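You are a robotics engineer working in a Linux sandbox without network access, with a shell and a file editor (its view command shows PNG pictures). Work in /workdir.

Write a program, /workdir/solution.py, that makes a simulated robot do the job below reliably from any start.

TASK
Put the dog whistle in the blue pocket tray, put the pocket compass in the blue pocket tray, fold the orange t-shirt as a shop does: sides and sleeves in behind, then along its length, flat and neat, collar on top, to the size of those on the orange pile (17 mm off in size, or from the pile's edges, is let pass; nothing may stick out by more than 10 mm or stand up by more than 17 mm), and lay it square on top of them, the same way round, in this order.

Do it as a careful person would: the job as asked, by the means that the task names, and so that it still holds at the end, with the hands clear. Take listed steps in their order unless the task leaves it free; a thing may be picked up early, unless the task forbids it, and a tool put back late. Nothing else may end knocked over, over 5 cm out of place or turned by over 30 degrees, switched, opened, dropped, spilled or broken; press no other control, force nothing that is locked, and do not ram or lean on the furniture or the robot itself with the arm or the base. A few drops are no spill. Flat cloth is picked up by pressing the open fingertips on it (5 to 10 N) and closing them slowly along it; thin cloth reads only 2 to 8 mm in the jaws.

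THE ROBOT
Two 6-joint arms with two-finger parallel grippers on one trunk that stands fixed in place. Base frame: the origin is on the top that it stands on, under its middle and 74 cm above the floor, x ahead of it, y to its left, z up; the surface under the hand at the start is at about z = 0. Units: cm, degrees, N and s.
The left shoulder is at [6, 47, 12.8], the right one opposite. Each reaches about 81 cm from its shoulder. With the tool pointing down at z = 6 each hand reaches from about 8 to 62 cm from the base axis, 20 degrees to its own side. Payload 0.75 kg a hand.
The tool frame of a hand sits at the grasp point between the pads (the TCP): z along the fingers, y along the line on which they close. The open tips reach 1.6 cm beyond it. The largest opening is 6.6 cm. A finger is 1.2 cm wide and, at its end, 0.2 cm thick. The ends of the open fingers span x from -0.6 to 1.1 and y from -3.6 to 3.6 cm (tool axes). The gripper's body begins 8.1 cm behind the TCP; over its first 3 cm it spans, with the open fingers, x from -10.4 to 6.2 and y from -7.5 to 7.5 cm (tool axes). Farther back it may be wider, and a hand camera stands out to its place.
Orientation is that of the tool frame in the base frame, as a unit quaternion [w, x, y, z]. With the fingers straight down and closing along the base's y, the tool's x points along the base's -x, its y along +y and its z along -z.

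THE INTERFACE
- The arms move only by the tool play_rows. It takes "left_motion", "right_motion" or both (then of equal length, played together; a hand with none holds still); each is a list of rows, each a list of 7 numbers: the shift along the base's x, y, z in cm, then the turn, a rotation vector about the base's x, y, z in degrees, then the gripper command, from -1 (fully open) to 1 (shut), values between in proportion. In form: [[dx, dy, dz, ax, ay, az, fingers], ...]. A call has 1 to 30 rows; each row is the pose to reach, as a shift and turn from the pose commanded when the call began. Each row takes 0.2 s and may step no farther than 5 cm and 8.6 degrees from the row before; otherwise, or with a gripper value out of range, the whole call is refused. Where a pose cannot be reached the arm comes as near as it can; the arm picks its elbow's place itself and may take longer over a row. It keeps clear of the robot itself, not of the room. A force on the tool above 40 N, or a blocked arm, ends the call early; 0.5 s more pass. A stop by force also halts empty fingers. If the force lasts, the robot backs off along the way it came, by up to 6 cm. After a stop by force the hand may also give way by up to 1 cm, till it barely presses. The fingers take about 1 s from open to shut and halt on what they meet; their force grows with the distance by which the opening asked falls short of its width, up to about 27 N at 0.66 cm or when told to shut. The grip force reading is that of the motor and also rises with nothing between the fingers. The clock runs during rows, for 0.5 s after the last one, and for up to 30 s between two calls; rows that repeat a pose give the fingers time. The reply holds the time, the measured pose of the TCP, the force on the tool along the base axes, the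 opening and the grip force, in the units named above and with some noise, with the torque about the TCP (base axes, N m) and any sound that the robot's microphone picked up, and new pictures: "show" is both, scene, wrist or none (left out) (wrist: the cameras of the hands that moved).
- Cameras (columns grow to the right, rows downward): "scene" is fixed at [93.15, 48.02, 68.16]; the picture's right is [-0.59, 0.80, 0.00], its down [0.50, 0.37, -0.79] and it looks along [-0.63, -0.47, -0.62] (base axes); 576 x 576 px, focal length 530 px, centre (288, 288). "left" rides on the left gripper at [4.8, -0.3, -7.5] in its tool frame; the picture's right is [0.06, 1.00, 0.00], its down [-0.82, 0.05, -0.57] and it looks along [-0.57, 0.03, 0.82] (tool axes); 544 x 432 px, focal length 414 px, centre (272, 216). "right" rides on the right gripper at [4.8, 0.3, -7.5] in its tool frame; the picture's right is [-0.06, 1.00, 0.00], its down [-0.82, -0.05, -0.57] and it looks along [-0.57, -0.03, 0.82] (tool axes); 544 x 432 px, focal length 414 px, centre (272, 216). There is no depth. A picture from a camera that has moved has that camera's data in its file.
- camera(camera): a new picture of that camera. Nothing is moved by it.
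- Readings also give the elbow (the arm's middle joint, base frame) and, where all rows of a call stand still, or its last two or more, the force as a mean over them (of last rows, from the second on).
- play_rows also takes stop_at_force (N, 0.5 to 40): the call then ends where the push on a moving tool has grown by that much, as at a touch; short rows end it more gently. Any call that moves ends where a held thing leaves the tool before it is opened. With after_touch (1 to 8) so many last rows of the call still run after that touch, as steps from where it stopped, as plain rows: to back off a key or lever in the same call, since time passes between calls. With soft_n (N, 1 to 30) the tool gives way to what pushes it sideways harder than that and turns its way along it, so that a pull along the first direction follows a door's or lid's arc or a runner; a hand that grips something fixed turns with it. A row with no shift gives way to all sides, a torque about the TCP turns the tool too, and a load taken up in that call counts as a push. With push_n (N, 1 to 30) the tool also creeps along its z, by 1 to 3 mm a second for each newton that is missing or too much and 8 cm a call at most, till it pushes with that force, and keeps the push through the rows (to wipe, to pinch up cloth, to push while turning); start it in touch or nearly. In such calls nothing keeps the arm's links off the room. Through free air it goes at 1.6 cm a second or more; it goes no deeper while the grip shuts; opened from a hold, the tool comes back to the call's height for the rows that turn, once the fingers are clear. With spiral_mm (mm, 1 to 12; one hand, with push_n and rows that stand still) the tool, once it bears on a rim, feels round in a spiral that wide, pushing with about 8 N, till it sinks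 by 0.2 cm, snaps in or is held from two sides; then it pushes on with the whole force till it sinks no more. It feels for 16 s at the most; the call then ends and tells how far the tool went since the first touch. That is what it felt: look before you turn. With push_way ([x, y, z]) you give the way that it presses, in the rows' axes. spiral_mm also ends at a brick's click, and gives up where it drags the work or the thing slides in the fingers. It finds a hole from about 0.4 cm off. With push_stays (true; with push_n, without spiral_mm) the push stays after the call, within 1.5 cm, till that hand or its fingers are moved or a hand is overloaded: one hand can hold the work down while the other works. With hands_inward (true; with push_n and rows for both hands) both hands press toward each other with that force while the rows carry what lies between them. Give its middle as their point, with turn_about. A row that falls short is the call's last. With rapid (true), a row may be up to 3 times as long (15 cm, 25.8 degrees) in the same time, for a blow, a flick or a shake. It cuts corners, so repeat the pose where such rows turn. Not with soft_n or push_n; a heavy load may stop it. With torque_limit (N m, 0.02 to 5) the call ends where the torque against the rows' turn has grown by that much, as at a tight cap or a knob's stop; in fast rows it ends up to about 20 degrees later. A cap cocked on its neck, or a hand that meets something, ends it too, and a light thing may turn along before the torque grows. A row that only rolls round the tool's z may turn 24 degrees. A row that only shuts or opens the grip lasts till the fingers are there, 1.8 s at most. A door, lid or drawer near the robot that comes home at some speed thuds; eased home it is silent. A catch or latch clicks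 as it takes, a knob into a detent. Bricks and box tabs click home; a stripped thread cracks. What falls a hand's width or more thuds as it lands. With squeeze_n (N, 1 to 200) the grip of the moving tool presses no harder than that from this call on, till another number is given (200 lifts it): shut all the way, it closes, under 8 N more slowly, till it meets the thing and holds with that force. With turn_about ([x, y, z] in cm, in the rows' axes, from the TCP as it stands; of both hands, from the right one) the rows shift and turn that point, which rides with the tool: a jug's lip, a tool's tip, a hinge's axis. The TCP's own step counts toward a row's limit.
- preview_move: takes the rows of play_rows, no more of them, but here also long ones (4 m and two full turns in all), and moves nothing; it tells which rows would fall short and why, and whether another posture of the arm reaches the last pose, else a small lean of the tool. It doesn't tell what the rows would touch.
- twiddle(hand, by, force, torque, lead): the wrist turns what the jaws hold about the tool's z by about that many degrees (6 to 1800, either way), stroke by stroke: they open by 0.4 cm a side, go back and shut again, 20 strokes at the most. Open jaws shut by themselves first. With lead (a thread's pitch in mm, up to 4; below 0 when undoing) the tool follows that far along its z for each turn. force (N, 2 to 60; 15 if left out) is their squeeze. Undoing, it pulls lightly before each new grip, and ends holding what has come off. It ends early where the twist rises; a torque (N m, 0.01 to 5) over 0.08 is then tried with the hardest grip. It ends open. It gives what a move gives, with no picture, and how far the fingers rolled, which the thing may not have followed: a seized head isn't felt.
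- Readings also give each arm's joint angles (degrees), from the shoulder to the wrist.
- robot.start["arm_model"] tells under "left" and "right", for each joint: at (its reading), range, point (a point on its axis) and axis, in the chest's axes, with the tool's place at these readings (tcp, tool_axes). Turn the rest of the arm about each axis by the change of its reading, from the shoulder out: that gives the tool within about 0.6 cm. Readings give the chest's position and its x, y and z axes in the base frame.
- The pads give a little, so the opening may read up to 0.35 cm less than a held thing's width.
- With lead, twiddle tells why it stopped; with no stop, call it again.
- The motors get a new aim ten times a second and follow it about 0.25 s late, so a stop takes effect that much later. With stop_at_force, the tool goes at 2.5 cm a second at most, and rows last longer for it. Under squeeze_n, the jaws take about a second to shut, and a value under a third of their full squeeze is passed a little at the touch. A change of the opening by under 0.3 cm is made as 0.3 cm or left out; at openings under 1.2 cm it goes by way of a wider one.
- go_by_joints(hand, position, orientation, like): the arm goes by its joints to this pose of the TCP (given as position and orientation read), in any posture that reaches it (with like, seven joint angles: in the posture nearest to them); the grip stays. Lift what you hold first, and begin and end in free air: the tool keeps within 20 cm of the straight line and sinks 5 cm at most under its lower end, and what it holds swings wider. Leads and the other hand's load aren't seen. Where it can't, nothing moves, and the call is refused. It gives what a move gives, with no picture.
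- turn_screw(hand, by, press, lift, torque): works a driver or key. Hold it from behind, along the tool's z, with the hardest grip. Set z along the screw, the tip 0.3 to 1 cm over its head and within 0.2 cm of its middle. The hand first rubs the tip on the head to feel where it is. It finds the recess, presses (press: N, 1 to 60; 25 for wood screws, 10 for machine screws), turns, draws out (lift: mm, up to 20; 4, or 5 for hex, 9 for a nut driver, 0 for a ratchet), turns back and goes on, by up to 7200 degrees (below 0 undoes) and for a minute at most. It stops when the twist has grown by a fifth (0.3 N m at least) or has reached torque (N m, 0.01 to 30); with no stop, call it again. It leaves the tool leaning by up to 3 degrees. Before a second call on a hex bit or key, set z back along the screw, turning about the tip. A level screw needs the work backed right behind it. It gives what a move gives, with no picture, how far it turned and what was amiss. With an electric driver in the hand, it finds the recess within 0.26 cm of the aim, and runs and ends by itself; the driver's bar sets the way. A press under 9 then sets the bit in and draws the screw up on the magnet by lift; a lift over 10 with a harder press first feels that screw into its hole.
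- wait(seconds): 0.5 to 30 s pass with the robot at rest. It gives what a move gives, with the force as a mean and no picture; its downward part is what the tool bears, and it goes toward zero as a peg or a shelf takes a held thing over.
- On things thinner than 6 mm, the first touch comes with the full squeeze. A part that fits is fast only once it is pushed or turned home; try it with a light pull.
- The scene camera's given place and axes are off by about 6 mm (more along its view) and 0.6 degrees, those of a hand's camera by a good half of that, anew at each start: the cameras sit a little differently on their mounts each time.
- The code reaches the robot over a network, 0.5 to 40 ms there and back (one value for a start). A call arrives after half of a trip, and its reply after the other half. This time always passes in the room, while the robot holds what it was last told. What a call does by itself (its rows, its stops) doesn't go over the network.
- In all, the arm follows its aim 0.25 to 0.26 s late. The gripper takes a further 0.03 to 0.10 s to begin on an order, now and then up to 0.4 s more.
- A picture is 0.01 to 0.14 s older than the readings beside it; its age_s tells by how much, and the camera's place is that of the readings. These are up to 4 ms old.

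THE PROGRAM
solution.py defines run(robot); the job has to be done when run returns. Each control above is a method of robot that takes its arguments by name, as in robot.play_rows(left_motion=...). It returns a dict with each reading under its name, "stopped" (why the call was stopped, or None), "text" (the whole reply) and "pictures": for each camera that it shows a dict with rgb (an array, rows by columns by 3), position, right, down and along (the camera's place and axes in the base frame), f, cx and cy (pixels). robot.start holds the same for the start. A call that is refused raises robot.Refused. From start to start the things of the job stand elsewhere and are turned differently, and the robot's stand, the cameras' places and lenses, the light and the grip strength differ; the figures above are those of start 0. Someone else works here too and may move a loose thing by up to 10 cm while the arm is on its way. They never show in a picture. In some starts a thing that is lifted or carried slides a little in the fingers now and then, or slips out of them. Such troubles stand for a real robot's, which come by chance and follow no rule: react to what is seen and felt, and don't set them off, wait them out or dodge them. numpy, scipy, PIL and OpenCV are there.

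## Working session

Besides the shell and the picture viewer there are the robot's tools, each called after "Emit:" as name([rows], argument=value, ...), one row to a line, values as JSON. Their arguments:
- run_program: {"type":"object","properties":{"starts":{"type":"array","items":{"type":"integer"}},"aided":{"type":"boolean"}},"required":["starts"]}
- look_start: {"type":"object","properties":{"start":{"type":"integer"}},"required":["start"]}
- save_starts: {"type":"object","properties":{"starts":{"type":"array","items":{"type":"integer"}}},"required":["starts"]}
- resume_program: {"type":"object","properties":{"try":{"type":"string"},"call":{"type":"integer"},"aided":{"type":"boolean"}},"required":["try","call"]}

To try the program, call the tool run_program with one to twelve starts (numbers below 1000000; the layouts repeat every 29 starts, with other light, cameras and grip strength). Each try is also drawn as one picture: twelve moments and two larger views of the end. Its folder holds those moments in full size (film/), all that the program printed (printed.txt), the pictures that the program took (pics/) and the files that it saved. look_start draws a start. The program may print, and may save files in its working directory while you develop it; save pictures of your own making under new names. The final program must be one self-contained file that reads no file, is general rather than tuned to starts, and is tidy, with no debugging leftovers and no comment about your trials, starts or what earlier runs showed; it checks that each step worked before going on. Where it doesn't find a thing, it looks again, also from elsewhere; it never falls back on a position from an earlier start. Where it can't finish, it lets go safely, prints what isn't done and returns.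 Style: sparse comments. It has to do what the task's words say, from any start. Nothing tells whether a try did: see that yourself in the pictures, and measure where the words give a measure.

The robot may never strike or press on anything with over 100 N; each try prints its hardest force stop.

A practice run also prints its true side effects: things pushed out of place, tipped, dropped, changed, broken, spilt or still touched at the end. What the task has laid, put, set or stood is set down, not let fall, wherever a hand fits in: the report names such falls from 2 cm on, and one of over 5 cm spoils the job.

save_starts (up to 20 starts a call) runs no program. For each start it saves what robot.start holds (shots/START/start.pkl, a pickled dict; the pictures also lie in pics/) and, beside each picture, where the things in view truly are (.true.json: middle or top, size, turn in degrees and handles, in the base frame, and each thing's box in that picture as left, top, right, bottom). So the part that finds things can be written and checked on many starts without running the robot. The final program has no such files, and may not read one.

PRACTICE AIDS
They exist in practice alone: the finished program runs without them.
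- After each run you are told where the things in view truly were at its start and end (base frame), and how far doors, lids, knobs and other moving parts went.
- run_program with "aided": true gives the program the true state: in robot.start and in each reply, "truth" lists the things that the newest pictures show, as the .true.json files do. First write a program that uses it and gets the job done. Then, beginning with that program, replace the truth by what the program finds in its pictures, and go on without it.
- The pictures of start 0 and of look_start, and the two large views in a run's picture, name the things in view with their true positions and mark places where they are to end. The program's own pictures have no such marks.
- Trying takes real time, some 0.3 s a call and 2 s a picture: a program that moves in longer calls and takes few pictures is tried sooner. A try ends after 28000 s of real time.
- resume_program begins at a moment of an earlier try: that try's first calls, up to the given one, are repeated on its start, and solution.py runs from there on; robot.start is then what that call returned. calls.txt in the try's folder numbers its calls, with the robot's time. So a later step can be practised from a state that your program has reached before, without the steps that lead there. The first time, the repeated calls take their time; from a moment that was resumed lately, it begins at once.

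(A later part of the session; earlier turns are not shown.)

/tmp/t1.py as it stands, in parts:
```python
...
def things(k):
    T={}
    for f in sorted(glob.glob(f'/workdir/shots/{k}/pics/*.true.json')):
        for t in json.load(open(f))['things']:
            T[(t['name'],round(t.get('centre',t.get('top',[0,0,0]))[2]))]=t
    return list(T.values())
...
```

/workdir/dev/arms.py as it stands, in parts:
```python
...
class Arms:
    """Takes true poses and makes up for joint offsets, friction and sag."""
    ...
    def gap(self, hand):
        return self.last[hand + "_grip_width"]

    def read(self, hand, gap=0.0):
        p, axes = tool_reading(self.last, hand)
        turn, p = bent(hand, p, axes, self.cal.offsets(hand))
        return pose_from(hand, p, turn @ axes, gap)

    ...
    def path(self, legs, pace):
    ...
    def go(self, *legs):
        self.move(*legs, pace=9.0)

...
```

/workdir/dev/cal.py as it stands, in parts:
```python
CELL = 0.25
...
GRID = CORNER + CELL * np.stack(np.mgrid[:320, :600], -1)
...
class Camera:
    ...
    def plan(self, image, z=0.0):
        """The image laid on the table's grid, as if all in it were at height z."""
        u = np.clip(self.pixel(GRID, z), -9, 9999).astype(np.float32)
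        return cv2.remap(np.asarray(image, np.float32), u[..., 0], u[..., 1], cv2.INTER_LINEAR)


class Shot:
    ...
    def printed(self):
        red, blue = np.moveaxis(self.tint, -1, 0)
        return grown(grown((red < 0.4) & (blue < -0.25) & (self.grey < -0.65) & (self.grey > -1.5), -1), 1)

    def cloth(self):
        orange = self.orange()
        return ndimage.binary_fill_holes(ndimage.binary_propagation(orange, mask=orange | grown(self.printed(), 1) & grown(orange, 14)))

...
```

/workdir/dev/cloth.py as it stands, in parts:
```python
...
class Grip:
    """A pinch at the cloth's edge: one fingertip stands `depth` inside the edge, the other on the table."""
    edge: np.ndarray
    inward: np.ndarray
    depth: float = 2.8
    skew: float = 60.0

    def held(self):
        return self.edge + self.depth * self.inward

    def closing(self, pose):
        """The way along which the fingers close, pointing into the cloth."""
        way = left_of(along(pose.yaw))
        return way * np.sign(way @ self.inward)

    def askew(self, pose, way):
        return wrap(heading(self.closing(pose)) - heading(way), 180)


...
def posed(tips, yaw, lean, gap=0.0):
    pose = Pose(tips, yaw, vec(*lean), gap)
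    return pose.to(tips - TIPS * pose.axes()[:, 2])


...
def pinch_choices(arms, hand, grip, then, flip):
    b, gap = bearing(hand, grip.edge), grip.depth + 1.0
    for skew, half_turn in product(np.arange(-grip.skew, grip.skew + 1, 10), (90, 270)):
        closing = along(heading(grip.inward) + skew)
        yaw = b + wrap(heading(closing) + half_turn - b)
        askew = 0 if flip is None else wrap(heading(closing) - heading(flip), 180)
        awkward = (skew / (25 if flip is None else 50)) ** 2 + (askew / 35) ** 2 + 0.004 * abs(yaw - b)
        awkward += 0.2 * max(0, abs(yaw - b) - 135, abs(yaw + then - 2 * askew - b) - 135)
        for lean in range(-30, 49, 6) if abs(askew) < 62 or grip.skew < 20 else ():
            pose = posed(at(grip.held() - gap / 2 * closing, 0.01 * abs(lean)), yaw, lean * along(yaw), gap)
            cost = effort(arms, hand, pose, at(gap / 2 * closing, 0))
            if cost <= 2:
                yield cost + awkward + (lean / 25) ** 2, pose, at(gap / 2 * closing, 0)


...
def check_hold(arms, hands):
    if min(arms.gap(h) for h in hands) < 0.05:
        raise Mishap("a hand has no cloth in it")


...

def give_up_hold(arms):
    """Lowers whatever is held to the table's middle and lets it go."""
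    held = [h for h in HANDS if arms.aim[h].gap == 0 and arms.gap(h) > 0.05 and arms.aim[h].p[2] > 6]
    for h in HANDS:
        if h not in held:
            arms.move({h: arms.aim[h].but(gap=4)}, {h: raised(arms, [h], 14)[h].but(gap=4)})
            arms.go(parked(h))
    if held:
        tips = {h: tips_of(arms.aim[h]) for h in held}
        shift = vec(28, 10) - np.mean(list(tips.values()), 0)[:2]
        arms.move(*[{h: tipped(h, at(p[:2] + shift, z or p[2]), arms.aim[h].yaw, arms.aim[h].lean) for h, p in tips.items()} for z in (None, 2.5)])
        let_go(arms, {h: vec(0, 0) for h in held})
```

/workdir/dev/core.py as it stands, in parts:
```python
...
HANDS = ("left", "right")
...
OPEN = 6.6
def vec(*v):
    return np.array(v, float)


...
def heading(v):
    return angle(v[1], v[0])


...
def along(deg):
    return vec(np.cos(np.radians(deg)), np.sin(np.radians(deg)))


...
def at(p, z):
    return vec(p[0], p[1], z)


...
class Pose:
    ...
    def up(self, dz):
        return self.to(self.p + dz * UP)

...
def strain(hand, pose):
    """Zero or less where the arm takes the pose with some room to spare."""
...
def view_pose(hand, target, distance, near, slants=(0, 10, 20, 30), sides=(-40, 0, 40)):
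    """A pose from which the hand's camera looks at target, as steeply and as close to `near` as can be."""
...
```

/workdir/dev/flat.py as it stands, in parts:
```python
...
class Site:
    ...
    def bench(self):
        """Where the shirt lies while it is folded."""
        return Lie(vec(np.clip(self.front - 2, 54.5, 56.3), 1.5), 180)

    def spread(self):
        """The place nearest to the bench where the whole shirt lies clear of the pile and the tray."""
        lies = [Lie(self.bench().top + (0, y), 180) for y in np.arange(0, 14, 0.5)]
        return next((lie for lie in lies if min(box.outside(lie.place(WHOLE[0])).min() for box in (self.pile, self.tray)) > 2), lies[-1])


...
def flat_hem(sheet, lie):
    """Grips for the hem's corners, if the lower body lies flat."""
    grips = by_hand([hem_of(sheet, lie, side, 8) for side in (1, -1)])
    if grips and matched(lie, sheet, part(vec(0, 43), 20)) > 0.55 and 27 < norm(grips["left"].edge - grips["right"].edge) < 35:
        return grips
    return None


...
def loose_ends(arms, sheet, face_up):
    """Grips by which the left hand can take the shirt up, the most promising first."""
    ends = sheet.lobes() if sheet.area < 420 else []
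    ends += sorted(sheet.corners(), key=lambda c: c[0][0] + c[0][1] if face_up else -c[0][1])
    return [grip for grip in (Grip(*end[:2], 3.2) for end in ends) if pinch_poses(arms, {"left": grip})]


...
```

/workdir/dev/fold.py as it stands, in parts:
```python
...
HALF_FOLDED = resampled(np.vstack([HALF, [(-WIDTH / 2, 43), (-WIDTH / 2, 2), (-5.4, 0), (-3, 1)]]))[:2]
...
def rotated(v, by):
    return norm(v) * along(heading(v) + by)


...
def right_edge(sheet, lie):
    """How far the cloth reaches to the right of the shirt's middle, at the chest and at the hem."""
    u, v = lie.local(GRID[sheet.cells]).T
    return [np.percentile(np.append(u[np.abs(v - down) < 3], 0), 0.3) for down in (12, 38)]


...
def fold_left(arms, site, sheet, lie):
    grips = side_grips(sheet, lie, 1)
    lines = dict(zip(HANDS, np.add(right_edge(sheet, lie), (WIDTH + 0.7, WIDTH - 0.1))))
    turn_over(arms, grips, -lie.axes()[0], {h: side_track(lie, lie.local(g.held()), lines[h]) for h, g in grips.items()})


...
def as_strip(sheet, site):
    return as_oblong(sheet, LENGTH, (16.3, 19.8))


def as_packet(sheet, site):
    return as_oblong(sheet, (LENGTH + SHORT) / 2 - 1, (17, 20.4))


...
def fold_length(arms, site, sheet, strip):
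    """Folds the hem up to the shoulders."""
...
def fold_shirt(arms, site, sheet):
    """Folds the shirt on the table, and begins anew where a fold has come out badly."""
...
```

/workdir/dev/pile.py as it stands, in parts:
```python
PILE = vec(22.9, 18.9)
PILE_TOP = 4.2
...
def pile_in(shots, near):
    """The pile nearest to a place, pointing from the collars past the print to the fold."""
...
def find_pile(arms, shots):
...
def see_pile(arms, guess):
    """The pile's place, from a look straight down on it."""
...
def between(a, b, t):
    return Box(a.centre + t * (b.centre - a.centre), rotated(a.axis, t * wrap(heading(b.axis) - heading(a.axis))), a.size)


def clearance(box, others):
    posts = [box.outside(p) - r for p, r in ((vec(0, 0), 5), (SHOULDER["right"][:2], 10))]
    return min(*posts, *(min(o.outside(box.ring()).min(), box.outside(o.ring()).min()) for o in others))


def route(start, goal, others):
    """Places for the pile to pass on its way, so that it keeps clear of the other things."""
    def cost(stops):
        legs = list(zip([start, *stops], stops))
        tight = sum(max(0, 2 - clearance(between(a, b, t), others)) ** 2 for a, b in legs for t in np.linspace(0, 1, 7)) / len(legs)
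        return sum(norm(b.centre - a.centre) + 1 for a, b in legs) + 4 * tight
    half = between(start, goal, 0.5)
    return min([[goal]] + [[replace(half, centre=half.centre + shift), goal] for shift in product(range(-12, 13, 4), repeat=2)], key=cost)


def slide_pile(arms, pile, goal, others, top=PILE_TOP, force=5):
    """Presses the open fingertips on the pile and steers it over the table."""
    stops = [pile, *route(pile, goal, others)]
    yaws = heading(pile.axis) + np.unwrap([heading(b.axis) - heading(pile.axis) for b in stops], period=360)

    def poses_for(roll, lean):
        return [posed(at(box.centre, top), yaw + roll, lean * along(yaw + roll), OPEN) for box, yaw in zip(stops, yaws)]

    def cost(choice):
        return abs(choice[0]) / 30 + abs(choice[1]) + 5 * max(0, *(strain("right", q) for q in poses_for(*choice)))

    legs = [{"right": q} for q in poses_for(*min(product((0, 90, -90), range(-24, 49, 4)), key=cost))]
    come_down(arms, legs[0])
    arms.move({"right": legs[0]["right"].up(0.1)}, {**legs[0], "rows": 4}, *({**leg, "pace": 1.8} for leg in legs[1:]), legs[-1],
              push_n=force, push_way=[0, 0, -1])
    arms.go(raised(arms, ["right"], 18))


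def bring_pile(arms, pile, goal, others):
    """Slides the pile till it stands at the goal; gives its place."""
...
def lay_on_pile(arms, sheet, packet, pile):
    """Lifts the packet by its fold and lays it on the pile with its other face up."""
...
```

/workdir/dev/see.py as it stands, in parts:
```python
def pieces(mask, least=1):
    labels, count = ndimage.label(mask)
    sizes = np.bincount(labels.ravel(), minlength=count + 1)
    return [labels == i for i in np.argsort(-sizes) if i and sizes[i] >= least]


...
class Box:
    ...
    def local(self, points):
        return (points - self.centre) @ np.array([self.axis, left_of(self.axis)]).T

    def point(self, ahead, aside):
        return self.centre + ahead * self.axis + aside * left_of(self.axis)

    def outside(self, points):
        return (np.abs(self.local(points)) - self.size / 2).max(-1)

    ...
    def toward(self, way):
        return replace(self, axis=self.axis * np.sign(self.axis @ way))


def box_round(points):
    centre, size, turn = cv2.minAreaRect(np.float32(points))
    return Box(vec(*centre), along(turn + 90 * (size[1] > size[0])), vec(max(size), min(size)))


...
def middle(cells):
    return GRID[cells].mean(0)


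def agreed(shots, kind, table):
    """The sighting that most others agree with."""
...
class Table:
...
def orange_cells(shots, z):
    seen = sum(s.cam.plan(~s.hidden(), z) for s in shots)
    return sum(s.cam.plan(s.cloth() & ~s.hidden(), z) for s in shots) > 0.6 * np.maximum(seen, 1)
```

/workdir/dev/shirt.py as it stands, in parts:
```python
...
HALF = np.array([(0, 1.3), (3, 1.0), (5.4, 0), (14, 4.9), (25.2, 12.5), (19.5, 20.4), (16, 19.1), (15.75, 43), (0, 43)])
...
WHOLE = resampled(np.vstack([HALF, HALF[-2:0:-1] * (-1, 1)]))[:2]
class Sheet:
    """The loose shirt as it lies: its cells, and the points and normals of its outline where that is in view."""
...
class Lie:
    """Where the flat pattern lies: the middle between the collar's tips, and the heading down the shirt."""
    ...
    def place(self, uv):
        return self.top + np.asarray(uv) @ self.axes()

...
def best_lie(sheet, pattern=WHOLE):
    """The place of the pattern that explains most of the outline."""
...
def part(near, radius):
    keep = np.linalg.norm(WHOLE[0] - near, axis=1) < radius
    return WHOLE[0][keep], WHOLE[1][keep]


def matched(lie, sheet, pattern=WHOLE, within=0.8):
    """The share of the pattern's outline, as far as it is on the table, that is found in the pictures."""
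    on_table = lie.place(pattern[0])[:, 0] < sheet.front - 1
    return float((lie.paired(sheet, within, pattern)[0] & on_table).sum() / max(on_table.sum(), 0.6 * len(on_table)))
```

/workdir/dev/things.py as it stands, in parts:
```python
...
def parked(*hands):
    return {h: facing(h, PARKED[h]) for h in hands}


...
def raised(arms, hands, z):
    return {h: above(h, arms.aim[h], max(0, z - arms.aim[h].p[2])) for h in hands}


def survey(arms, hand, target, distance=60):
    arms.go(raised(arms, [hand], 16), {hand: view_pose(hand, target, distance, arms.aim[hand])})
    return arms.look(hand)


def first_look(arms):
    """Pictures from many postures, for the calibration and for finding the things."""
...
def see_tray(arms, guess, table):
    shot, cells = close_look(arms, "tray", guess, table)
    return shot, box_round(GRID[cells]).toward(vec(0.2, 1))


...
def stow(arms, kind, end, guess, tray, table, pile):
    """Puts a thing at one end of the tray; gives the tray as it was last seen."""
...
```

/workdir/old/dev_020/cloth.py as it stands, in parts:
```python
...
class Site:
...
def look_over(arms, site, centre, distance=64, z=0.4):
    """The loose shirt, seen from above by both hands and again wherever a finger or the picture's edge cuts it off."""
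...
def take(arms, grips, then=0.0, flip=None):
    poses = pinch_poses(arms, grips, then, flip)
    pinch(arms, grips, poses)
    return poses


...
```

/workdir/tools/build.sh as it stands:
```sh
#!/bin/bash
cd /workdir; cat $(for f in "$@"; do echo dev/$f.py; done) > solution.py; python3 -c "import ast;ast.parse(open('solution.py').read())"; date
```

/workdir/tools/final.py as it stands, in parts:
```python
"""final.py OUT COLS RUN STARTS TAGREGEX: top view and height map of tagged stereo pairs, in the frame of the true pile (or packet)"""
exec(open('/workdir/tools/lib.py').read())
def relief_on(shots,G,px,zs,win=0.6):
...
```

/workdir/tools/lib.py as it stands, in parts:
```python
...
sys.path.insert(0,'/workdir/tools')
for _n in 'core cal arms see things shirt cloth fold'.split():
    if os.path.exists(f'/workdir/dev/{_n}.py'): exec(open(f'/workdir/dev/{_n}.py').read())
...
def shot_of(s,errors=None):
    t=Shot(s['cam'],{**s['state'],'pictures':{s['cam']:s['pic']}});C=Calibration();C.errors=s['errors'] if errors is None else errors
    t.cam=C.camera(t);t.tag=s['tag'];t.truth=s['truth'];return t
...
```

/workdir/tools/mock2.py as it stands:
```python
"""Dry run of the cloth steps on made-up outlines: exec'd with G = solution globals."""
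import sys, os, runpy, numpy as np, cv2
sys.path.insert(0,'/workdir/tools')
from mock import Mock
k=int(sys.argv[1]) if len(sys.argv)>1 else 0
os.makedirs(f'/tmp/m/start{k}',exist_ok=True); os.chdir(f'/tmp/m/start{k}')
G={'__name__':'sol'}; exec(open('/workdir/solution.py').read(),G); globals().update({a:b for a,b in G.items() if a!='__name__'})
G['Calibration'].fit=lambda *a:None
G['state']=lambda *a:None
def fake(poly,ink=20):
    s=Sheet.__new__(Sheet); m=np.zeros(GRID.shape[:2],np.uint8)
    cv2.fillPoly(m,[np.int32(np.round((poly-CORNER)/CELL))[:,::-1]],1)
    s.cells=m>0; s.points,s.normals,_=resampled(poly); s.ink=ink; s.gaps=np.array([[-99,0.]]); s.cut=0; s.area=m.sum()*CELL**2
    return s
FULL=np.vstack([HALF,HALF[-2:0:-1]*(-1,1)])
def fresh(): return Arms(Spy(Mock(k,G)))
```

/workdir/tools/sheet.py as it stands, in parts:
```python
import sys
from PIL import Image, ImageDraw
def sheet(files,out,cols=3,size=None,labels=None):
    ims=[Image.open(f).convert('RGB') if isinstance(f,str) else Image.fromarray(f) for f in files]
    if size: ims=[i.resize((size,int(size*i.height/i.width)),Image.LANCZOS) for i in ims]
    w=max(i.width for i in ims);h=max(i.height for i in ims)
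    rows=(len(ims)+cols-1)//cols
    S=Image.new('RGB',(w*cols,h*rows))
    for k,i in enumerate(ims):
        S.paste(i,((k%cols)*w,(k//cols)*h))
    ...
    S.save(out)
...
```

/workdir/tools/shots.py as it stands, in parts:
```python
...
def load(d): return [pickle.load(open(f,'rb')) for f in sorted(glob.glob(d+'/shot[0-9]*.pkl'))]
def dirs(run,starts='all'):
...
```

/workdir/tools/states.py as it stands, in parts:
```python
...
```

```bash
cd /workdir; python3 - <<'EOF'
s=open('dev/cloth.py').read()
s=s.replace('''    skew: float = 60.0
''','''    skew: float = 60.0
    z: float = 0.0
''')
s=s.replace("0.01 * abs(lean)), yaw","grip.z + 0.01 * abs(lean)), yaw")
s=s.replace('''def give_up_hold(arms):
    """Lowers whatever is held to the table's middle and lets it go."""''','''def give_up_hold(arms, spot=(28, 16)):
    """Lowers whatever cloth is held to a free spot and lets it go."""''')
s=s.replace("shift = vec(28, 10) - np.mean","shift = spot - np.mean")
open('dev/cloth.py','w').write(s)
EOF
cat >> dev/pile.py <<'EOF'


def overhang(arms, pile):
    """How far cloth reaches beyond the pile; without limit if the print doesn't show."""
    arms.go(raised(arms, HANDS, 18), parked("left"))
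    shot = survey(arms, "right", pile.point(4, 0), 56)
    cells = orange_cells([shot], PILE_TOP + 1) & (np.abs(GRID - pile.centre) < 35).all(-1)
    ink = (shot.cam.plan(shot.printed(), PILE_TOP + 2) > 0.5) & (pile.outside(GRID) < -3)
    return max(pile.outside(GRID[piece]).max() for piece in pieces(cells, 200)) if ink.sum() * CELL ** 2 > 6 else np.inf


def take_off(arms, site):
    """Moves the shirt from on or beside the pile to the left of the table."""
    for _ in range(3):
        sheet = Sheet([survey(arms, "left", site.pile.point(8, 6), 64)], site.pile, site.front)
        grips = loose_ends(arms, sheet, False) if sheet.area > 50 else []
        try:
            take(arms, {"left": (*grips, Grip(site.pile.point(9, 3), -site.pile.axis, 4.0, z=PILE_TOP))[0]})
            arms.move(raised(arms, ["left"], 48))
            check_hold(arms, ["left"])
            return give_up_hold(arms, (32, 36))
        except Mishap:
            give_up_hold(arms, (32, 36))
EOF
cat > dev/job.py <<'EOF'


def stack_shirt(arms, site, sheet, packet):
    """Brings the pile up to the packet, lays that on top and slides the pile back; true if the shirt lies on it."""
    arms.go(parked("left"))
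    home = see_pile(arms, site.pile)
    goal = Box(packet.point(packet.size[0] / 2 + 14, 0), -packet.axis, PILE)
    site = replace(site, pile=bring_pile(arms, home, goal, [site.tray, packet]))
    del arms.obstacles["pile"]
    laid = False
    for _ in range(3):
        try:
            lay_on_pile(arms, sheet, packet, site.pile)
            laid = overhang(arms, site.pile) < 3
            break
        except Mishap:
            give_up_hold(arms, (32, 30))
        sheet = look_over(arms, site, packet.centre, 46, 1.5)
        if not (packet := as_packet(sheet, site)):
            break
    if laid:
        slide_pile(arms, site.pile, home, [site.tray], PILE_TOP + 1.4)
    else:
        take_off(arms, site)
        bring_pile(arms, see_pile(arms, site.pile), home, [site.tray])
    arms.obstacles["pile"] = home, PILE_TOP
    return laid


def do_job(arms, todo):
    shots = first_look(arms)
    table, pile = Table(shots), find_pile(arms, shots)
    guesses = {kind: agreed(shots, kind, table) for kind in ("tray", "whistle", "compass")}
    guesses = {kind: None if cells is None else middle(cells) for kind, cells in guesses.items()}
    tray = see_tray(arms, guesses["tray"], table)[1]
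    for kind, end in (("whistle", -1), ("compass", 1)):
        tray = stow(arms, kind, end, guesses[kind], tray, table, pile)
        todo.pop(0)
    site = Site(pile, tray, table.edge)
    arms.obstacles = {"pile": (pile, PILE_TOP), "tray": (tray, TRAY_TOP)}
    heap = Sheet([shot for shot in shots if shot.cam.p[2] > 35], pile, site.front)
    centre = middle(heap.cells) if heap.area > 50 else vec(32, 25)
    for _ in range(3):
        if stack_shirt(arms, site, *fold_shirt(arms, site, look_over(arms, site, centre, 46))):
            todo.pop(0)
            return
        centre = vec(32, 32)


def run(robot):
    arms = Arms(robot)
    todo = ["putting the whistle in the tray", "putting the compass in the tray", "folding the t-shirt and laying it on the pile"]
    try:
        do_job(arms, todo)
    except (Unfinished, Mishap) as trouble:
        print(f"Stopped: {trouble}.")
    try:
        give_up_hold(arms)
    except Mishap as trouble:
        print(f"The hands could not be parked: {trouble}.")
    if todo:
        print(f"Not done: {'; '.join(todo)}.")
EOF
cat > dev/dev.py <<'EOF'


import os, time, pickle, re, traceback
LOG = open("log.txt", "w") if os.path.exists("printed.txt") else None
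START = int(re.findall(r"start(\d+)", os.getcwd())[-1]) if "start" in os.getcwd() else -1
T0 = time.time()
np.set_printoptions(precision=1, suppress=True, legacy='1.25')
_move, _settle, _look = Arms.move, Arms.settle, Arms.look
NSHOT, TAG, ARMS = [0], [""], []


def log(*a):
    print(*a, file=LOG, flush=True)


def tag(t):
    TAG[0] = t


def state(A, hands, what):
    L = A.last
    log(f" t={L['clock']} r={time.time()-T0:.0f} {what} " + " | ".join(
        f"{h[0]} p={A.read(h).p} e={A.read(h).p - A.aim[h].p} tr={A.trim[h]} F={vec(*L[h + '_force']).round()} w={A.gap(h)}" for h in hands))
    if L["stopped"]: log("   STOP", L["stopped"][:200])
    for l in L["text"].split("\n"):
        if "out of reach" in l or "sound" in l: log("   ", l[:220])


def move(self, *legs, **options):
    try:
        _move(self, *legs, **options)
    finally:
        state(self, [h for h in HANDS if any(h in l for l in legs)], "push" if "push_n" in options else "move")


def settle(self, hands, *a, **k):
    t = self.last["clock"]
    _settle(self, hands, *a, **k)
    if self.last["clock"] != t: state(self, hands, "settle")


class Spy:
    def __init__(self, robot):
        self._r = robot

    def __getattr__(self, k):
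        return getattr(self._r, k)

    def camera(self, camera):
        self.reply = self._r.camera(camera=camera)
        return self.reply


def look(self, name):
    shot = _look(self, name)
    r = {**self.last, **self.robot.reply}
    self.truth = r.get("truth")
    pickle.dump(dict(cam=name, state={k: v for k, v in r.items() if k not in ("pictures", "arm_model", "truth")}, pic=r["pictures"][name],
                     truth=self.truth, tag=TAG[0], errors=self.cal.errors), open(f"shot{NSHOT[0]:03d}.pkl", "wb"))
    pickle.dump({k: getattr(self, k) for k in ("way", "trim", "sent")} | dict(errors=self.cal.errors, aim={h: vars(q) for h, q in self.aim.items()}), open(f"arms{NSHOT[0]:03d}.pkl", "wb"))
    log(f"   shot {NSHOT[0]} {name} {TAG[0]} t={r['clock']}")
    NSHOT[0] += 1
    return shot


Arms.move, Arms.settle, Arms.look = move, settle, look


def brief(v):
    if isinstance(v, Sheet): return f"Sheet(area {v.area:.0f} ink {v.ink:.0f})"
    if isinstance(v, Box): return f"Box({v.centre} {heading(v.axis):.0f} {v.size})"
    if isinstance(v, Lie): return f"Lie({v.top} {v.turn:.0f})"
    if isinstance(v, Grip): return f"Grip({v.edge})"
    if isinstance(v, Site): return ""
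    if isinstance(v, (tuple, list)): return "(" + " ".join(map(brief, v[:4])) + ")"
    if isinstance(v, dict): return "{" + " ".join(map(brief, v.values())) + "}"
    if isinstance(v, np.ndarray): return str(v) if v.size < 5 else ""
    if isinstance(v, float): return f"{v:.1f}"
    return str(v) if isinstance(v, (str, int, bool, type(None))) else ""


COUNT = {}


def traced(name, label=None, after=None):
    f = globals()[name]

    def g(*a, **k):
        if label:
            COUNT[label] = COUNT.get(label, 0) + 1
            tag(f"{label}{COUNT[label]}")
        t = ARMS[0].last["clock"] if ARMS else 0
        try:
            r = f(*a, **k)
        except (Mishap, Unfinished) as e:
            log(f"* t={t} {name}", *filter(None, map(brief, a)), "FAILED", e)
            raise
        log(f"* t={t} {name}", *filter(None, map(brief, a)), "->", brief(r))
        if after: after(r, *a)
        return r
    globals()[name] = g


def true_shirt(A, cam="scene"):
    if cam: A.look(cam)
    for t in A.truth or []:
        if t["name"] == "orange t-shirt": log("   shirt", {k: t.get(k) for k in ("centre", "size", "yaw", "own_corners", "neck", "lies_open", "top_z")})
        if t["name"].startswith("folded"): log("   pile", t["centre"], t["yaw"])


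def after_look(sheet, A, *a):
    lie = best_lie(sheet)
    log("*    lie", brief(lie), "match %.2f" % matched(lie, sheet), "hem %.2f" % matched(lie, sheet, part(vec(0, 43), 20)), brief(box_round(GRID[sheet.cells])))
    if A.truth: true_shirt(A, None)


for name, label in dict(first_look="cal", find_pile="findpile", stow="stow", shake_out="shake", lay_by_cuffs="cuffs", lay_by_hem="hem", fetch="fetch",
                        fold_right="right", fold_left="left", fold_length="length", bring_pile="bring", lay_on_pile="lay", take_off="off").items():
    traced(name, label)
for name in "see_tray pick_up set_down bring_nearer in_tray as_spread as_half as_strip as_packet right_edge see_pile slide_pile overhang give_up_hold".split():
    traced(name)
traced("look_over", None, after_look)
_run, _init = run, Arms.__init__


def init(self, robot):
    _init(self, robot)
    ARMS[:] = [self]


Arms.__init__ = init


def run(robot):
    try:
        _run(Spy(robot))
    except Exception:
        log(traceback.format_exc())
        print("EXC", traceback.format_exc().splitlines()[-1][:100])
EOF
sed -i "s/'core cal arms see things shirt cloth fold'/'core cal arms see things shirt cloth flat fold pile'/" tools/lib.py
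sed -i "s/s.cut=0;/s.front=61;/" tools/mock2.py
cat > /tmp/t17.py <<'EOF'
exec(open('/workdir/tools/mock2.py').read())
import time,pickle
G['log']=lambda *a:None
L=pickle.load(open('/workdir/tools/layouts.pkl','rb'))
def T(name,f):
    A=fresh();A.obstacles={'pile':(pile,4.2),'tray':(tray,2.8)};A.go(parked(*HANDS));t=time.time()
    try: f(A);return name+' ok'
    except Exception as e: return name+' FAIL '+repr(e)
for K in map(int,sys.argv[2].split(',')):
    if K not in L or None in L[K]: continue
    pile,tray=(Box(**b) for b in L[K]);pile=replace(pile.toward(vec(1,0)),size=PILE)
    site=Site(pile,tray,{12:54,13:47,14:57,20:56,23:51}.get(K,61.5));lie=site.spread();bench=site.bench()
    out=[T('right',lambda A:fold_right(A,site,fake(lie.place(FULL)),lie))]
    half=np.vstack([HALF,[(-8.8,43),(-8.8,2),(-5.4,0),(-3,1)]])
    out.append(T('left',lambda A:fold_left(A,site,fake(bench.place(half)),bench)))
    sh=fake(bench.place(np.array([(5.4,0),(8.8,2),(8.8,44),(-8.8,44),(-8.8,2),(-5.4,0)])));strip=as_strip(sh,site)
    out.append(T('len',lambda A:fold_length(A,site,sh,strip)))
    sh=fake(bench.place(np.array([(5.4,0),(9.3,2),(9.3,21.5),(-9.3,21.5),(-9.3,2),(-5.4,0)])));packet=as_packet(sh,site)
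    g=Box(packet.point(packet.size[0]/2+14,0),-packet.axis,PILE)
    stops=[pile,*route(pile,g,[tray,packet])];cl=min(clearance(between(a,b,t),[tray,packet]) for a,b in zip(stops,stops[1:]) for t in np.linspace(.1,1,12))
    out.append(T('slide',lambda A:slide_pile(A,pile,g,[tray,packet])))
    out.append(T('lay',lambda A:(A.obstacles.pop('pile'),lay_on_pile(A,sh,packet,g))))
    print(K,pile.centre,tray.centre,'y_c',lie.top[1],'clear %.1f'%cl,[o for o in out if 'ok' not in o],flush=True)
EOF
tools/build.sh core cal arms see things shirt cloth flat fold pile job dev
(OMP_NUM_THREADS=1 timeout 560 python /tmp/t17.py 0 0,2,3,5,6,7,8,9,10,11,12,13,14 > /tmp/a.txt 2>&1 &  OMP_NUM_THREADS=1 timeout 560 python /tmp/t17.py 1 15,16,18,20,21,22,23,24,25,26,27,28 > /tmp/b.txt 2>&1; wait); cat /tmp/a.txt /tmp/b.txt | cut -c1-200 | head -80
```

```text
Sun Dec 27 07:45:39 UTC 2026
   strain left 4 [ 15.2 -10.5   4.5] [ 59.  56.  34.  -1.  90. -65.]
0 [ 24.2 -27.4] [ 51.2 -25.1] y_c 5.5 clear 2.0 []
2 [ 29.3 -32.2] [ 52.4 -31.8] y_c 1.5 clear 1.7 []
3 [ 31.7 -48. ] [ 53.2 -45.6] y_c 1.5 clear 0.4 []
   strain left 4 [ 15.  -11.4   4.6] [ 60.  57.  33.   5.  88. -68.]
5 [ 24.8 -27.7] [ 51. -23.] y_c 4.5 clear 1.7 []
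6 [ 23.9 -28.1] [ 46.1 -23.2] y_c 11.5 clear 2.1 []
   strain left 4 [ 15.  -11.4   4.6] [ 60.  57.  33.   5.  88. -68.]
7 [ 31.5 -28.2] [ 53.6 -26.5] y_c 4.5 clear 1.6 []
8 [ 30.8 -31.4] [ 52.2 -31.5] y_c 2.0 clear 0.9 []
9 [ 23.  -27.2] [ 49.6 -25.1] y_c 8.0 clear 1.9 []
   strain left 3 [ 14.5 -12.7   4.7] [ 59.  56.  35.  10.  84. -61.]
10 [ 24.  -28.4] [ 49.  -30.8] y_c 3.0 clear 1.6 []
11 [ 27.7 -24.9] [ 49.3 -26.6] y_c 10.5 clear 1.2 []
   strain right 4 [12.2 16.5  4.6] [ 60.  58.  32. -11.  75.  34.]
12 [ 15.2 -27.9] [ 40.6 -25.3] y_c 11.5 clear 2.1 []
   strain right 4 [12.2 16.5  4.6] [ 60.  58.  32. -11.  75.  34.]
13 [  6.3 -24. ] [ 28.1 -37.1] y_c 3.0 clear 0.5 []
   strain left 4 [14.5 -0.6  3.1] [ 38.  19. 114. -53.  21. 168.]
   strain left 6 [14.8  0.3  3.3] [ 37.  17. 116. -54.  22. 170.]
   strain right 4 [12.7 16.5  4.6] [ 60.  58.  32. -11.  75.  34.]
14 [ 16.5 -22.5] [ 40.1 -37. ] y_c 7.0 clear 2.5 []
15 [ 30.6 -31.2] [ 53.5 -27.2] y_c 6.5 clear 1.1 []
   strain left 4 [ 15.  -11.5   4.4] [ 60.  57.  32.   5.  88. -68.]
16 [ 22.  -25.6] [ 49.5 -31.9] y_c 4.5 clear 1.8 []
18 [ 30.7 -37.2] [ 53.  -31.9] y_c 1.5 clear 0.9 []
   strain right 5 [12.3 16.5  4.8] [ 60.  58.  31. -10.  76.  34.]
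20 [ 21. -23.] [ 46.7 -29.7] y_c 7.0 clear 1.0 []
21 [ 31.1 -27. ] [ 51.6 -28.5] y_c 10.5 clear 1.7 []
22 [ 30.1 -26.9] [ 51.2 -29.9] y_c 10.0 clear 1.1 []
   strain right 5 [12.3 16.5  4.8] [ 60.  58.  31. -10.  76.  34.]
23 [ 11.2 -21.4] [ 36.6 -21.3] y_c 14.5 clear -0.8 []
24 [ 31.5 -52.4] [ 52.6 -47.9] y_c 1.5 clear -1.4 []
25 [ 29.8 -26.2] [ 52.1 -32.1] y_c 11.0 clear 1.5 []
26 [ 28.7 -23.6] [ 51.5 -28.7] y_c 11.5 clear 2.3 []
   strain left 4 [ 15.  -11.5   4.4] [ 60.  57.  32.   5.  88. -68.]
27 [ 22.5 -27.1] [ 47.3 -33.3] y_c 4.5 clear 1.6 []
28 [ 31.2 -45. ] [ 52.1 -44.9] y_c 1.5 clear -0.7 []
```

```bash
cd /workdir; python3 - <<'EOF'
s=open('dev/pile.py').read()
a=s.index('def route(');b=s.index('def slide_pile')
s=s[:a]+'''def route(start, goal, others):
    """Places for the pile to pass on its way, so that it keeps clear of the other things."""
    def stops(changes):
        thirds = [between(start, goal, t) for t in (0.25, 0.6)]
        return [start, *(Box(b.centre + c[:2], rotated(b.axis, 3 * c[2]), b.size) for b, c in zip(thirds, changes.reshape(2, 3))), goal]

    def cost(changes):
        boxes = stops(changes)
        passed = [between(a, b, t) for a, b in zip(boxes, boxes[1:]) for t in (0.2, 0.4, 0.6, 0.8, 1)]
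        return 0.02 * changes @ changes + sum(max(0, 2 - clearance(box, others)) ** 2 for box in passed)

    return stops(optimize.minimize(cost, np.zeros(6), method="Powell", options={"xtol": 0.1, "ftol": 0.02}).x)


'''+s[b:]
s=s.replace("stops = [pile, *route(pile, goal, others)]","stops = route(pile, goal, others)").replace("thirds","direct")
open('dev/pile.py','w').write(s)
EOF
cat > /tmp/q3.py <<'EOF'
exec(open('/workdir/tools/lib.py').read())
L=pickle.load(open('/workdir/tools/layouts.pkl','rb'))
for K in (0,3,8,13,20,23,24,28):
    pile,tray=(Box(**b) for b in L[K]);pile=replace(pile.toward(vec(1,0)),size=PILE)
    x={12:54.5,13:54.5,23:54.5}.get(K,56.3)
    packet=Box(vec(x-10.75,1.5),vec(-1,0),vec(21.5,18.6));g=Box(packet.point(packet.size[0]/2+14,0),-packet.axis,PILE)
    t=time.time();stops=route(pile,g,[tray,packet]);cl=min(clearance(between(a,b,t),[tray,packet]) for a,b in zip(stops,stops[1:]) for t in np.linspace(.1,1,12))
    print(K,'%.1f'%cl,'start %.1f'%clearance(pile,[tray]),[(b.centre,round(heading(b.axis))) for b in stops],round(time.time()-t,1))
EOF
OMP_NUM_THREADS=1 python /tmp/q3.py; cat tools/final.py; OMP_NUM_THREADS=1 python tools/final.py view/a.png 2 020 9,25,8 'piled|back'
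```

```text
0 1.8 start 3.7 [(array([ 24.2, -27.4]), -13), (array([ 20.7, -20.4]), -6), (array([ 20.4, -10.4]), -4), (array([20.8,  1.5]), 0)] 1.4
3 0.9 start 3.6 [(array([ 31.7, -48. ]), 11), (array([ 30.8, -34.4]), 11), (array([ 21.7, -16.6]), 2), (array([20.8,  1.5]), 0)] 1.9
8 1.1 start 2.3 [(array([ 30.8, -31.4]), -16), (array([ 23.9, -23.2]), -8), (array([ 19.3, -11.9]), 0), (array([20.8,  1.5]), 0)] 2.5
13 0.5 start 3.5 [(array([  6.3, -24. ]), -5), (array([ 18.8, -12.8]), -6), (array([17.8, -8.8]), -4), (array([19. ,  1.5]), 0)] 1.3
20 1.8 start 7.0 [(array([ 21., -23.]), -14), (array([ 19.9, -17.1]), -10), (array([20.3, -8.5]), -5), (array([20.8,  1.5]), 0)] 2.6
23 -0.7 start 3.3 [(array([ 11.2, -21.4]), 18), (array([ 15.3, -22.7]), 14), (array([18.4, -5.6]), 6), (array([19. ,  1.5]), 0)] 1.3
24 0.8 start 2.8 [(array([ 31.5, -52.4]), -3), (array([ 33.9, -35.5]), -1), (array([ 22. , -18.1]), 3), (array([20.8,  1.5]), 0)] 1.9
28 1.2 start 3.7 [(array([ 31.2, -45. ]), -2), (array([ 32.5, -33.4]), 3), (array([ 21.8, -17. ]), 3), (array([20.8,  1.5]), 0)] 1.4
"""final.py OUT COLS RUN STARTS TAGREGEX: top view and height map of tagged stereo pairs, in the frame of the true pile (or packet)"""
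exec(open('/workdir/tools/lib.py').read())
def relief_on(shots,G,px,zs,win=0.6):
    ims=[]
    for s in shots:
        g=np.log(s.rgb.astype(np.float32).mean(-1)+4);k=s.cam.f/norm(s.cam.p-at(G.mean((0,1)),4))
        ims.append((blur(g,max(.5,.1*k))-blur(g,.5*k),(~s.hidden()).astype(np.float32)))
    vol=[]
    for z in zs:
        P=[]
        for s,(b,m) in zip(shots,ims):
            u=np.clip(s.cam.pixel(G,z),-9,9999).astype(np.float32)
            a=cv2.remap(b,u[...,0],u[...,1],cv2.INTER_LINEAR);w=cv2.remap(m,u[...,0],u[...,1],cv2.INTER_LINEAR)
            P.append(np.clip(a/(np.sqrt(blur(a*a,win/px))+1e-4),-2,2)*w)
        vol.append(sum(blur(P[i]*P[j],win/px) for i in range(len(P)) for j in range(i)))
    vol=np.array(vol);return zs[vol.argmax(0)],vol.max(0)
if __name__=='__main__':
    out,cols,run,starts,tag=sys.argv[1:6];ims=[];labs=[];px=.11
    for r in run.split('+'):
      for d in dirs(r,starts):
        S=load(d)
        for name in sorted({s['tag'] for s in S if re.search(tag,s['tag'])},key=lambda t:[s['tag'] for s in S].index(t)):
            g=[s for s in S if s['tag']==name];w=[s for s in g if s['cam']!='scene'][:3]
            T=[t for s in g for t in s['truth'] or [] if t['name']=='orange t-shirt']
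            if len(w)<2: continue
            on=name not in('packet',);base=4.2*on
            if on:
                P=[t for s in g for t in s['truth'] or [] if t['name'].startswith('folded') and t['centre'][2]>2]
                box=Box(vec(*P[0]['centre'][:2]),along(P[0]['yaw']-90),PILE)
            else: box=Box(vec(*T[0]['centre'][:2]),vec(1,0),PILE)
            a,b=np.meshgrid(np.arange(16,-16,-px),np.arange(14,-14,-px),indexing='ij')
            G=box.centre+a[...,None]*box.axis+b[...,None]*left_of(box.axis)
            sh=[shot_of(s) for s in w];z,sc=relief_on(sh,G,px,np.arange(-.2,base+7,.2))
            im=[cv2.remap(s.rgb,*np.moveaxis(s.cam.pixel(G,base+1.5).astype(np.float32),-1,0),cv2.INTER_CUBIC) for s in sh[:2]]
            im=np.where((b>0)[...,None],*(im if sh[0].cam.p[1]>sh[1].cam.p[1] else im[::-1])).copy()
            c=cv2.applyColorMap(np.uint8(np.clip((z-base)/5,0,1)*255),cv2.COLORMAP_JET)[...,::-1].copy();c[sc<.2]=0
            q=np.int32([((14-s*9.45)/px,(16-t*11.45)/px) for s,t in((1,1),(1,-1),(-1,-1),(-1,1))])
            for i in(im,c): cv2.polylines(i,[q],True,(255,255,255) if i is c else (0,0,255))
            inner=(np.abs(a)<9)&(np.abs(b)<7.5)&(sc>.2)
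            ims+=[im,c];labs+=[d.split('/')[-1].replace('_start','/')+' '+name,f"top {T[0]['top_z']-base:.1f} med {np.median(z[inner])-base:.1f}" if T else '']
    contact(ims,out,int(cols),None,labs)
```

View /workdir/view/a.png

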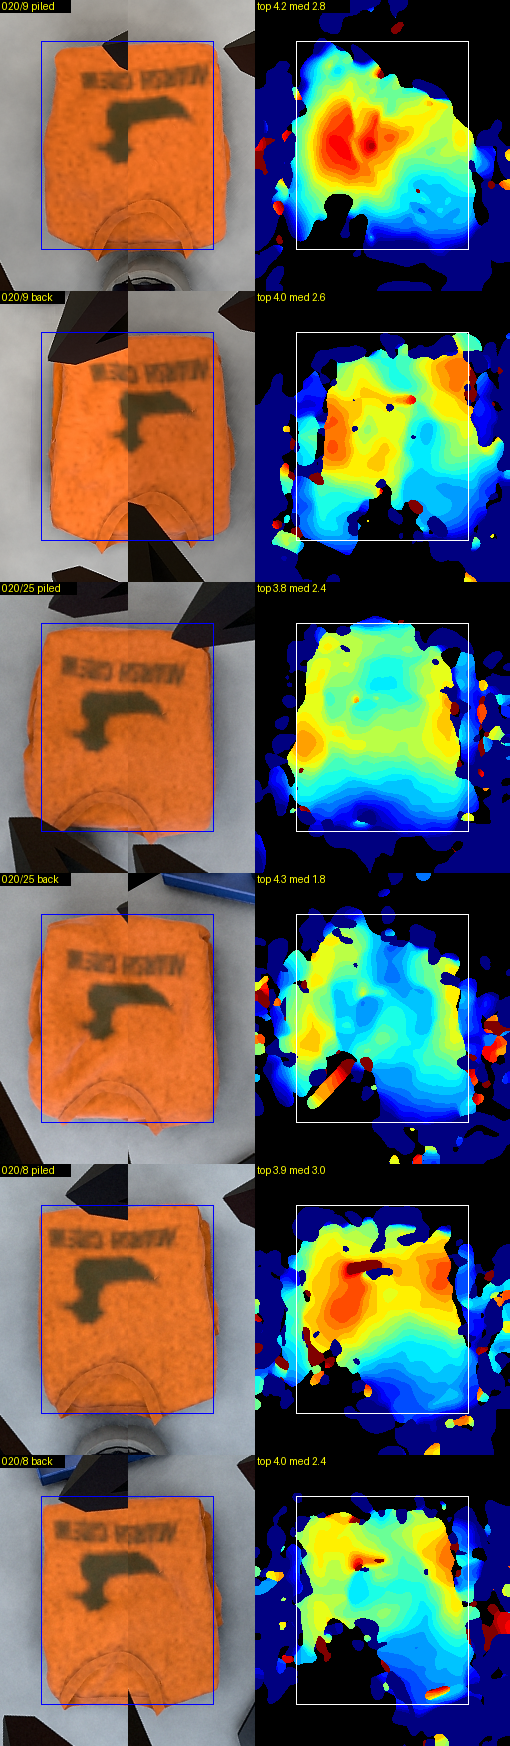

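```bash
cd /workdir; cat > dev/exp.py <<'EOF'


ORDER = [1, 3, 4, 7, 12, 13, 14, 16, 20, 23, 24, 28]
K = ORDER.index(START % 29) if START % 29 in ORDER else 0


def stereo(A, name, centre):
    tag(name)
    A.go(raised(A, HANDS, 16), parked('left'))
    for dy in (-8, 8):
        A.go({'right': view_pose('right', centre + (0, dy), 53, A.aim['right'])}); A.look('right')
    log('* stereo', name)
    true_shirt(A, None)


def pat(A, pile, spots, force):
    yaw = heading(pile.axis) + 90
    first = True
    for ahead, aside in spots:
        p = at(pile.point(ahead, aside), PILE_TOP + 1.2)
        q = min((posed(p, yaw, l * along(yaw), OPEN) for l in range(0, 49, 4)), key=lambda q: max(0, strain('right', q)))
        if first: A.go(raised(A, ['right'], 16), {'right': q.up(8)})
        first = False
        A.move({'right': q.up(5)}, {'right': q.up(2.5)})
        A.move({'right': q, 'rows': 2}, {'right': q, 'rows': 3}, push_n=force, push_way=[0, 0, -1])
        A.move({'right': q.up(5)})


_overhang, _slide, _stack = overhang, slide_pile, stack_shirt


def overhang(A, pile):
    r = _overhang(A, pile)
    stereo(A, 'piled', pile.centre)
    if r < 3:
        pat(A, pile, [(5, 7), (-1, 7), (-1, -7), (5, -7)], (4, 10)[K % 2])
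        stereo(A, 'patted', pile.centre)
    return r


def slide_pile(A, pile, goal, others, top=PILE_TOP):
    _slide(A, pile, goal, others, top, 5 if top == PILE_TOP else (5, 10)[K // 2 % 2])
    if top != PILE_TOP:
        stereo(A, 'back', goal.centre)
EOF
cat > /tmp/q4.py <<'EOF'
exec(open('/workdir/tools/lib.py').read())
def br(v):
    return None if v is None else (v.top,round(v.turn)) if isinstance(v,Lie) else (v.centre,v.size)
for d in dirs('020',sys.argv[1]):
    S=load(d);P,T,edge=pickle.load(open(d+'/site.pkl','rb'));site=Site(Box(**P),Box(**T),edge)
    print(d)
    for name,z in (('flat1',.4),('spread',.4),('side0',.4),('slid',.4),('side1',1),('packet',1.5)):
        w=[shot_of(s) for s in S if s['tag']==name and s['cam']!='scene'][:2]
        if not w: continue
        sh=Sheet(w,site.pile,edge,z);t=time.time()
        print('  ',name,[(f.__name__,br(r)) for f in (as_spread,as_half,as_strip,as_packet) for r in [f(sh,site)] if r],round(time.time()-t,1))
    w=[shot_of(s) for s in S if s['tag']=='pile' and s['cam']!='scene'][0]
    p=pile_in([w],site.pile.centre);print('   pile_in',p and (p.centre,heading(p.axis)))
EOF
tools/build.sh core cal arms see things shirt cloth flat fold pile job dev exp
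(OMP_NUM_THREADS=1 timeout 500 python /tmp/q4.py 0,10,21,22 > /tmp/a.txt 2>&1 & OMP_NUM_THREADS=1 timeout 500 python tools/mock.py 0 > /tmp/b.txt 2>&1; wait); cat /tmp/a.txt | cut -c1-200; grep -v '^ t=\|shot' /tmp/b.txt | cut -c1-200 | head -30
```

```text
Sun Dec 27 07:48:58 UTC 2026
/workdir/runs/020_start0
   flat1 [] 0.2
   spread [] 0.2
   side0 [('as_half', (array([55.,  6.]), 179))] 0.2
   slid [] 0.2
   side1 [('as_strip', (array([34.4,  0.6]), array([43.6, 18.1])))] 0.2
   packet [('as_packet', (array([44.1,  0.8]), array([22.8, 18.7])))] 0.2
   pile_in (array([ 24.2, -27.5]), -12.097814658203399)
/workdir/runs/020_start10
   flat1 [] 0.2
   spread [] 0.2
   side0 [('as_half', (array([55.9,  4.2]), 178))] 0.2
   slid [] 0.2
   side1 [('as_strip', (array([34.2,  0.6]), array([44. , 18.8])))] 0.2
   packet [('as_packet', (array([45.6, -0.1]), array([22.6, 19.9])))] 0.2
   pile_in (array([ 24.1, -29.1]), -11.576164501035485)
/workdir/runs/020_start21
   flat1 [] 0.2
   spread [('as_spread', (array([55.8,  6. ]), 180))] 0.2
   side0 [('as_half', (array([56. ,  6.4]), 181))] 0.2
   slid [] 0.2
   side1 [('as_strip', (array([33.9, -0.1]), array([44.3, 18.3])))] 0.2
   packet [('as_packet', (array([44.3,  1. ]), array([22.8, 18.7])))] 0.2
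   pile_in (array([ 31.2, -27. ]), 3.038418166645876)
/workdir/runs/020_start22
   flat1 [] 0.2
   spread [] 0.2
   side0 [('as_half', (array([56.2,  7.8]), 182))] 0.2
   slid [] 0.2
   side1 [('as_strip', (array([33.8,  1. ]), array([44.1, 17.5])))] 0.2
   packet [('as_packet', (array([44.5,  1.2]), array([23.4, 18.7])))] 0.2
   pile_in (array([ 31.2, -26.8]), 12.994965837608893)
* t=0.0 first_look -> (   )
* t=18.0 find_pile (   ) -> Box([ 23.8 -31.4] -104 [22.9 18.9])
* t=21.0 see_tray [ 49.7 -25.8] -> ( Box([ 50.2 -27.2] 70 [17.3 10.1]))
* t=24.8 pick_up right -> None
* t=31.5 set_down right Box([ 23.8 -31.4] -104 [22.9 18.9]) -> None
* t=37.7 see_tray [ 50.2 -27.2] -> ( Box([ 50.1 -27.3] 70 [17.3 10.1]))
* t=40.9 in_tray whistle Box([ 50.1 -27.3] 70 [17.3 10.1]) -> 
* t=42.7 pick_up right -> None
* t=48.7 set_down right Box([ 23.8 -31.4] -104 [22.9 18.9]) -> None
* t=54.9 see_tray [ 50.1 -27.3] -> ( Box([ 50.1 -27.3] 71 [17.3 10.1]))
* t=58.1 in_tray whistle Box([ 50.1 -27.3] 71 [17.3 10.1]) -> 
* t=59.9 pick_up right -> None
* t=65.9 set_down right Box([ 23.8 -31.4] -104 [22.9 18.9]) -> None
* t=72.1 see_tray [ 50.1 -27.3] -> ( Box([ 50.1 -27.3] 71 [17.3 10.2]))
* t=75.3 in_tray whistle Box([ 50.1 -27.3] 71 [17.3 10.2]) -> 
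* t=77.1 pick_up right -> None
* t=83.1 set_down right Box([ 23.8 -31.4] -104 [22.9 18.9]) -> None
* t=89.3 see_tray [ 50.1 -27.3] -> ( Box([ 50.1 -27.3] 71 [17.3 10.1]))
* t=92.5 in_tray whistle Box([ 50.1 -27.3] 71 [17.3 10.1]) -> 
* t=94.3 pick_up right -> None
* t=100.3 set_down right Box([ 23.8 -31.4] -104 [22.9 18.9]) -> None
* t=106.5 see_tray [ 50.1 -27.3] -> ( Box([ 50.1 -27.3] 71 [17.4 10.1]))
* t=109.7 in_tray whistle Box([ 50.1 -27.3] 71 [17.4 10.1]) -> 
* t=111.5 pick_up right -> None
* t=117.5 set_down right Box([ 23.8 -31.4] -104 [22.9 18.9]) -> None
* t=123.7 see_tray [ 50.1 -27.3] -> ( Box([ 50.1 -27.3] 70 [17.4 10.1]))
* t=126.9 in_tray whistle Box([ 50.1 -27.3] 70 [17.4 10.1]) -> 
* t=128.7 pick_up right -> None
* t=134.7 set_down right Box([ 23.8 -31.4] -104 [22.9 18.9]) -> None
* t=140.9 see_tray [ 50.1 -27.3] -> ( Box([ 50.1 -27.3] 71 [17.4 10.1]))
```

```bash
cd /workdir; cat > /tmp/q4.py <<'EOF'
exec(open('/workdir/tools/lib.py').read())
for d in dirs('020',sys.argv[1]):
    S=load(d);P,T,edge=pickle.load(open(d+'/site.pkl','rb'));site=Site(Box(**P),Box(**T),edge)
    for name,z in (('spread',.4),('side0',.4),('slid',.4)):
        w=[shot_of(s) for s in S if s['tag']==name and s['cam']!='scene'][:2]
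        if not w: continue
        sh=Sheet(w,site.pile,edge,z);pat=WHOLE if name=='spread' else HALF_FOLDED;lie=best_lie(sh,pat);u=lie.local(GRID[sh.cells])[:,0]
        print(d[-7:],name,lie.top,round(lie.turn),'m %.2f'%matched(lie,sh,pat),u.min().round(1),u.max().round(1),round(sh.ink),bool(flat_hem(sh,lie)),'%.2f'%matched(lie,sh,part(vec(0,43),20)),np.array(right_edge(sh,lie)),len(pieces(sh.cells)))
EOF
(OMP_NUM_THREADS=1 timeout 500 python /tmp/q4.py 0,10,21,22,5 > /tmp/a.txt 2>&1 & OMP_NUM_THREADS=1 timeout 500 python /tmp/q4.py 9,25,26,8 > /tmp/b.txt 2>&1; wait); cat /tmp/a.txt /tmp/b.txt | cut -c1-200;  OMP_NUM_THREADS=1 python tools/states.py view/a.png 5 020 0,10,21,22,5,9,25,26,8 'spread' 4
```

```text
_start0 spread [55.5  6.1] 178 m 0.65 -48.0 25.3 0 False 0.89 [-16.7 -46.4] 2
_start0 side0 [55.  6.] 179 m 0.81 -8.9 25.1 0 False 0.65 [-8.7 -8.5] 1
_start0 slid [55.7  2.6] 185 m 0.76 -41.6 26.4 0 False 0.65 [ -9.5 -39.7] 2
start10 spread [56.3  5.5] 179 m 0.64 -48.3 20.9 0 False 0.82 [-17.8 -46.9] 2
start10 side0 [55.9  4.2] 178 m 0.76 -9.0 21.5 0 False 0.59 [-8.  -8.6] 1
start10 slid [56.3  1.6] 183 m 0.80 -42.7 22.8 0 False 0.65 [ -8.9 -41.1] 2
start21 spread [55.8  6. ] 180 m 0.69 -46.2 20.2 0 True 1.00 [-43.8 -16. ] 2
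start21 side0 [56.   6.4] 181 m 0.85 -9.2 20.0 0 False 0.65 [-9.2 -8.8] 1
start21 slid [56.5  1.3] 181 m 0.86 -40.3 21.5 0 False 0.66 [-9. -9.] 2
start22 spread [56.3  7.3] 179 m 0.74 -48.1 23.6 0 False 0.97 [-43.4 -16.2] 2
start22 side0 [56.2  7.8] 182 m 0.76 -8.4 23.3 0 False 0.63 [-8.1 -8.3] 1
start22 slid [56.1  3.2] 185 m 0.85 -41.1 25.8 0 False 0.40 [ -9.4 -39.9] 2
_start5 spread [55.8  8.6] 179 m 0.78 -50.4 24.9 0 False 0.94 [-23.6 -47.8] 2
_start5 side0 [55.9  9.8] 181 m 0.80 -8.8 24.2 0 False 0.43 [-8.5 -8.7] 1
_start5 slid [56.1  1.9] 183 m 0.87 -41.7 25.4 0 False 0.61 [ -8.9 -39.4] 2
_start9 spread [56.2  9.3] 184 m 0.74 -49.4 19.9 0 False 0.74 [-24.8 -47.2] 2
_start9 side0 [55.8  9.7] 183 m 0.72 -9.0 19.2 0 False 0.50 [-8.9 -8.5] 1
_start9 slid [56.   0.7] 179 m 0.83 -43.1 20.9 0 False 0.65 [ -8.5 -40.6] 2
start25 spread [56.4  6.9] 178 m 0.81 -48.3 24.7 0 False 0.86 [-43.  -16.1] 2
start25 side0 [56.7  7.6] 179 m 0.86 -9.0 24.5 0 False 0.40 [-8.7 -8.3] 1
start25 slid [56.3  2.9] 184 m 0.96 -40.9 25.7 0 False 0.63 [ -9.4 -39.9] 2
start26 spread [56.6  8.3] 178 m 0.79 -45.2 24.9 0 True 1.00 [-22.5 -44. ] 2
_start8 spread [56.8 11.7] 187 m 0.72 -54.3 22.3 0 False 0.63 [-24.4 -50.7] 2
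_start8 side0 [56.8  8.6] 182 m 0.86 -8.9 24.4 0 False 0.54 [-8.7 -8.4] 1
_start8 slid [56.3  2.5] 184 m 0.86 -46.6 26.1 0 False 0.64 [ -9.3 -42.3] 2Traceback (most recent call last):
  File "/workdir/tools/states.py", line 3, in <module>
    out,cols,run,starts,tag=sys.argv[1:6];px,x0,x1,y0,y1=[float(a) for a in sys.argv[6:]] or (3.6,0,62,-22,44)
                                          ^^^^^^^^^^^^^^
ValueError: not enough values to unpack (expected 5, got 1)
```

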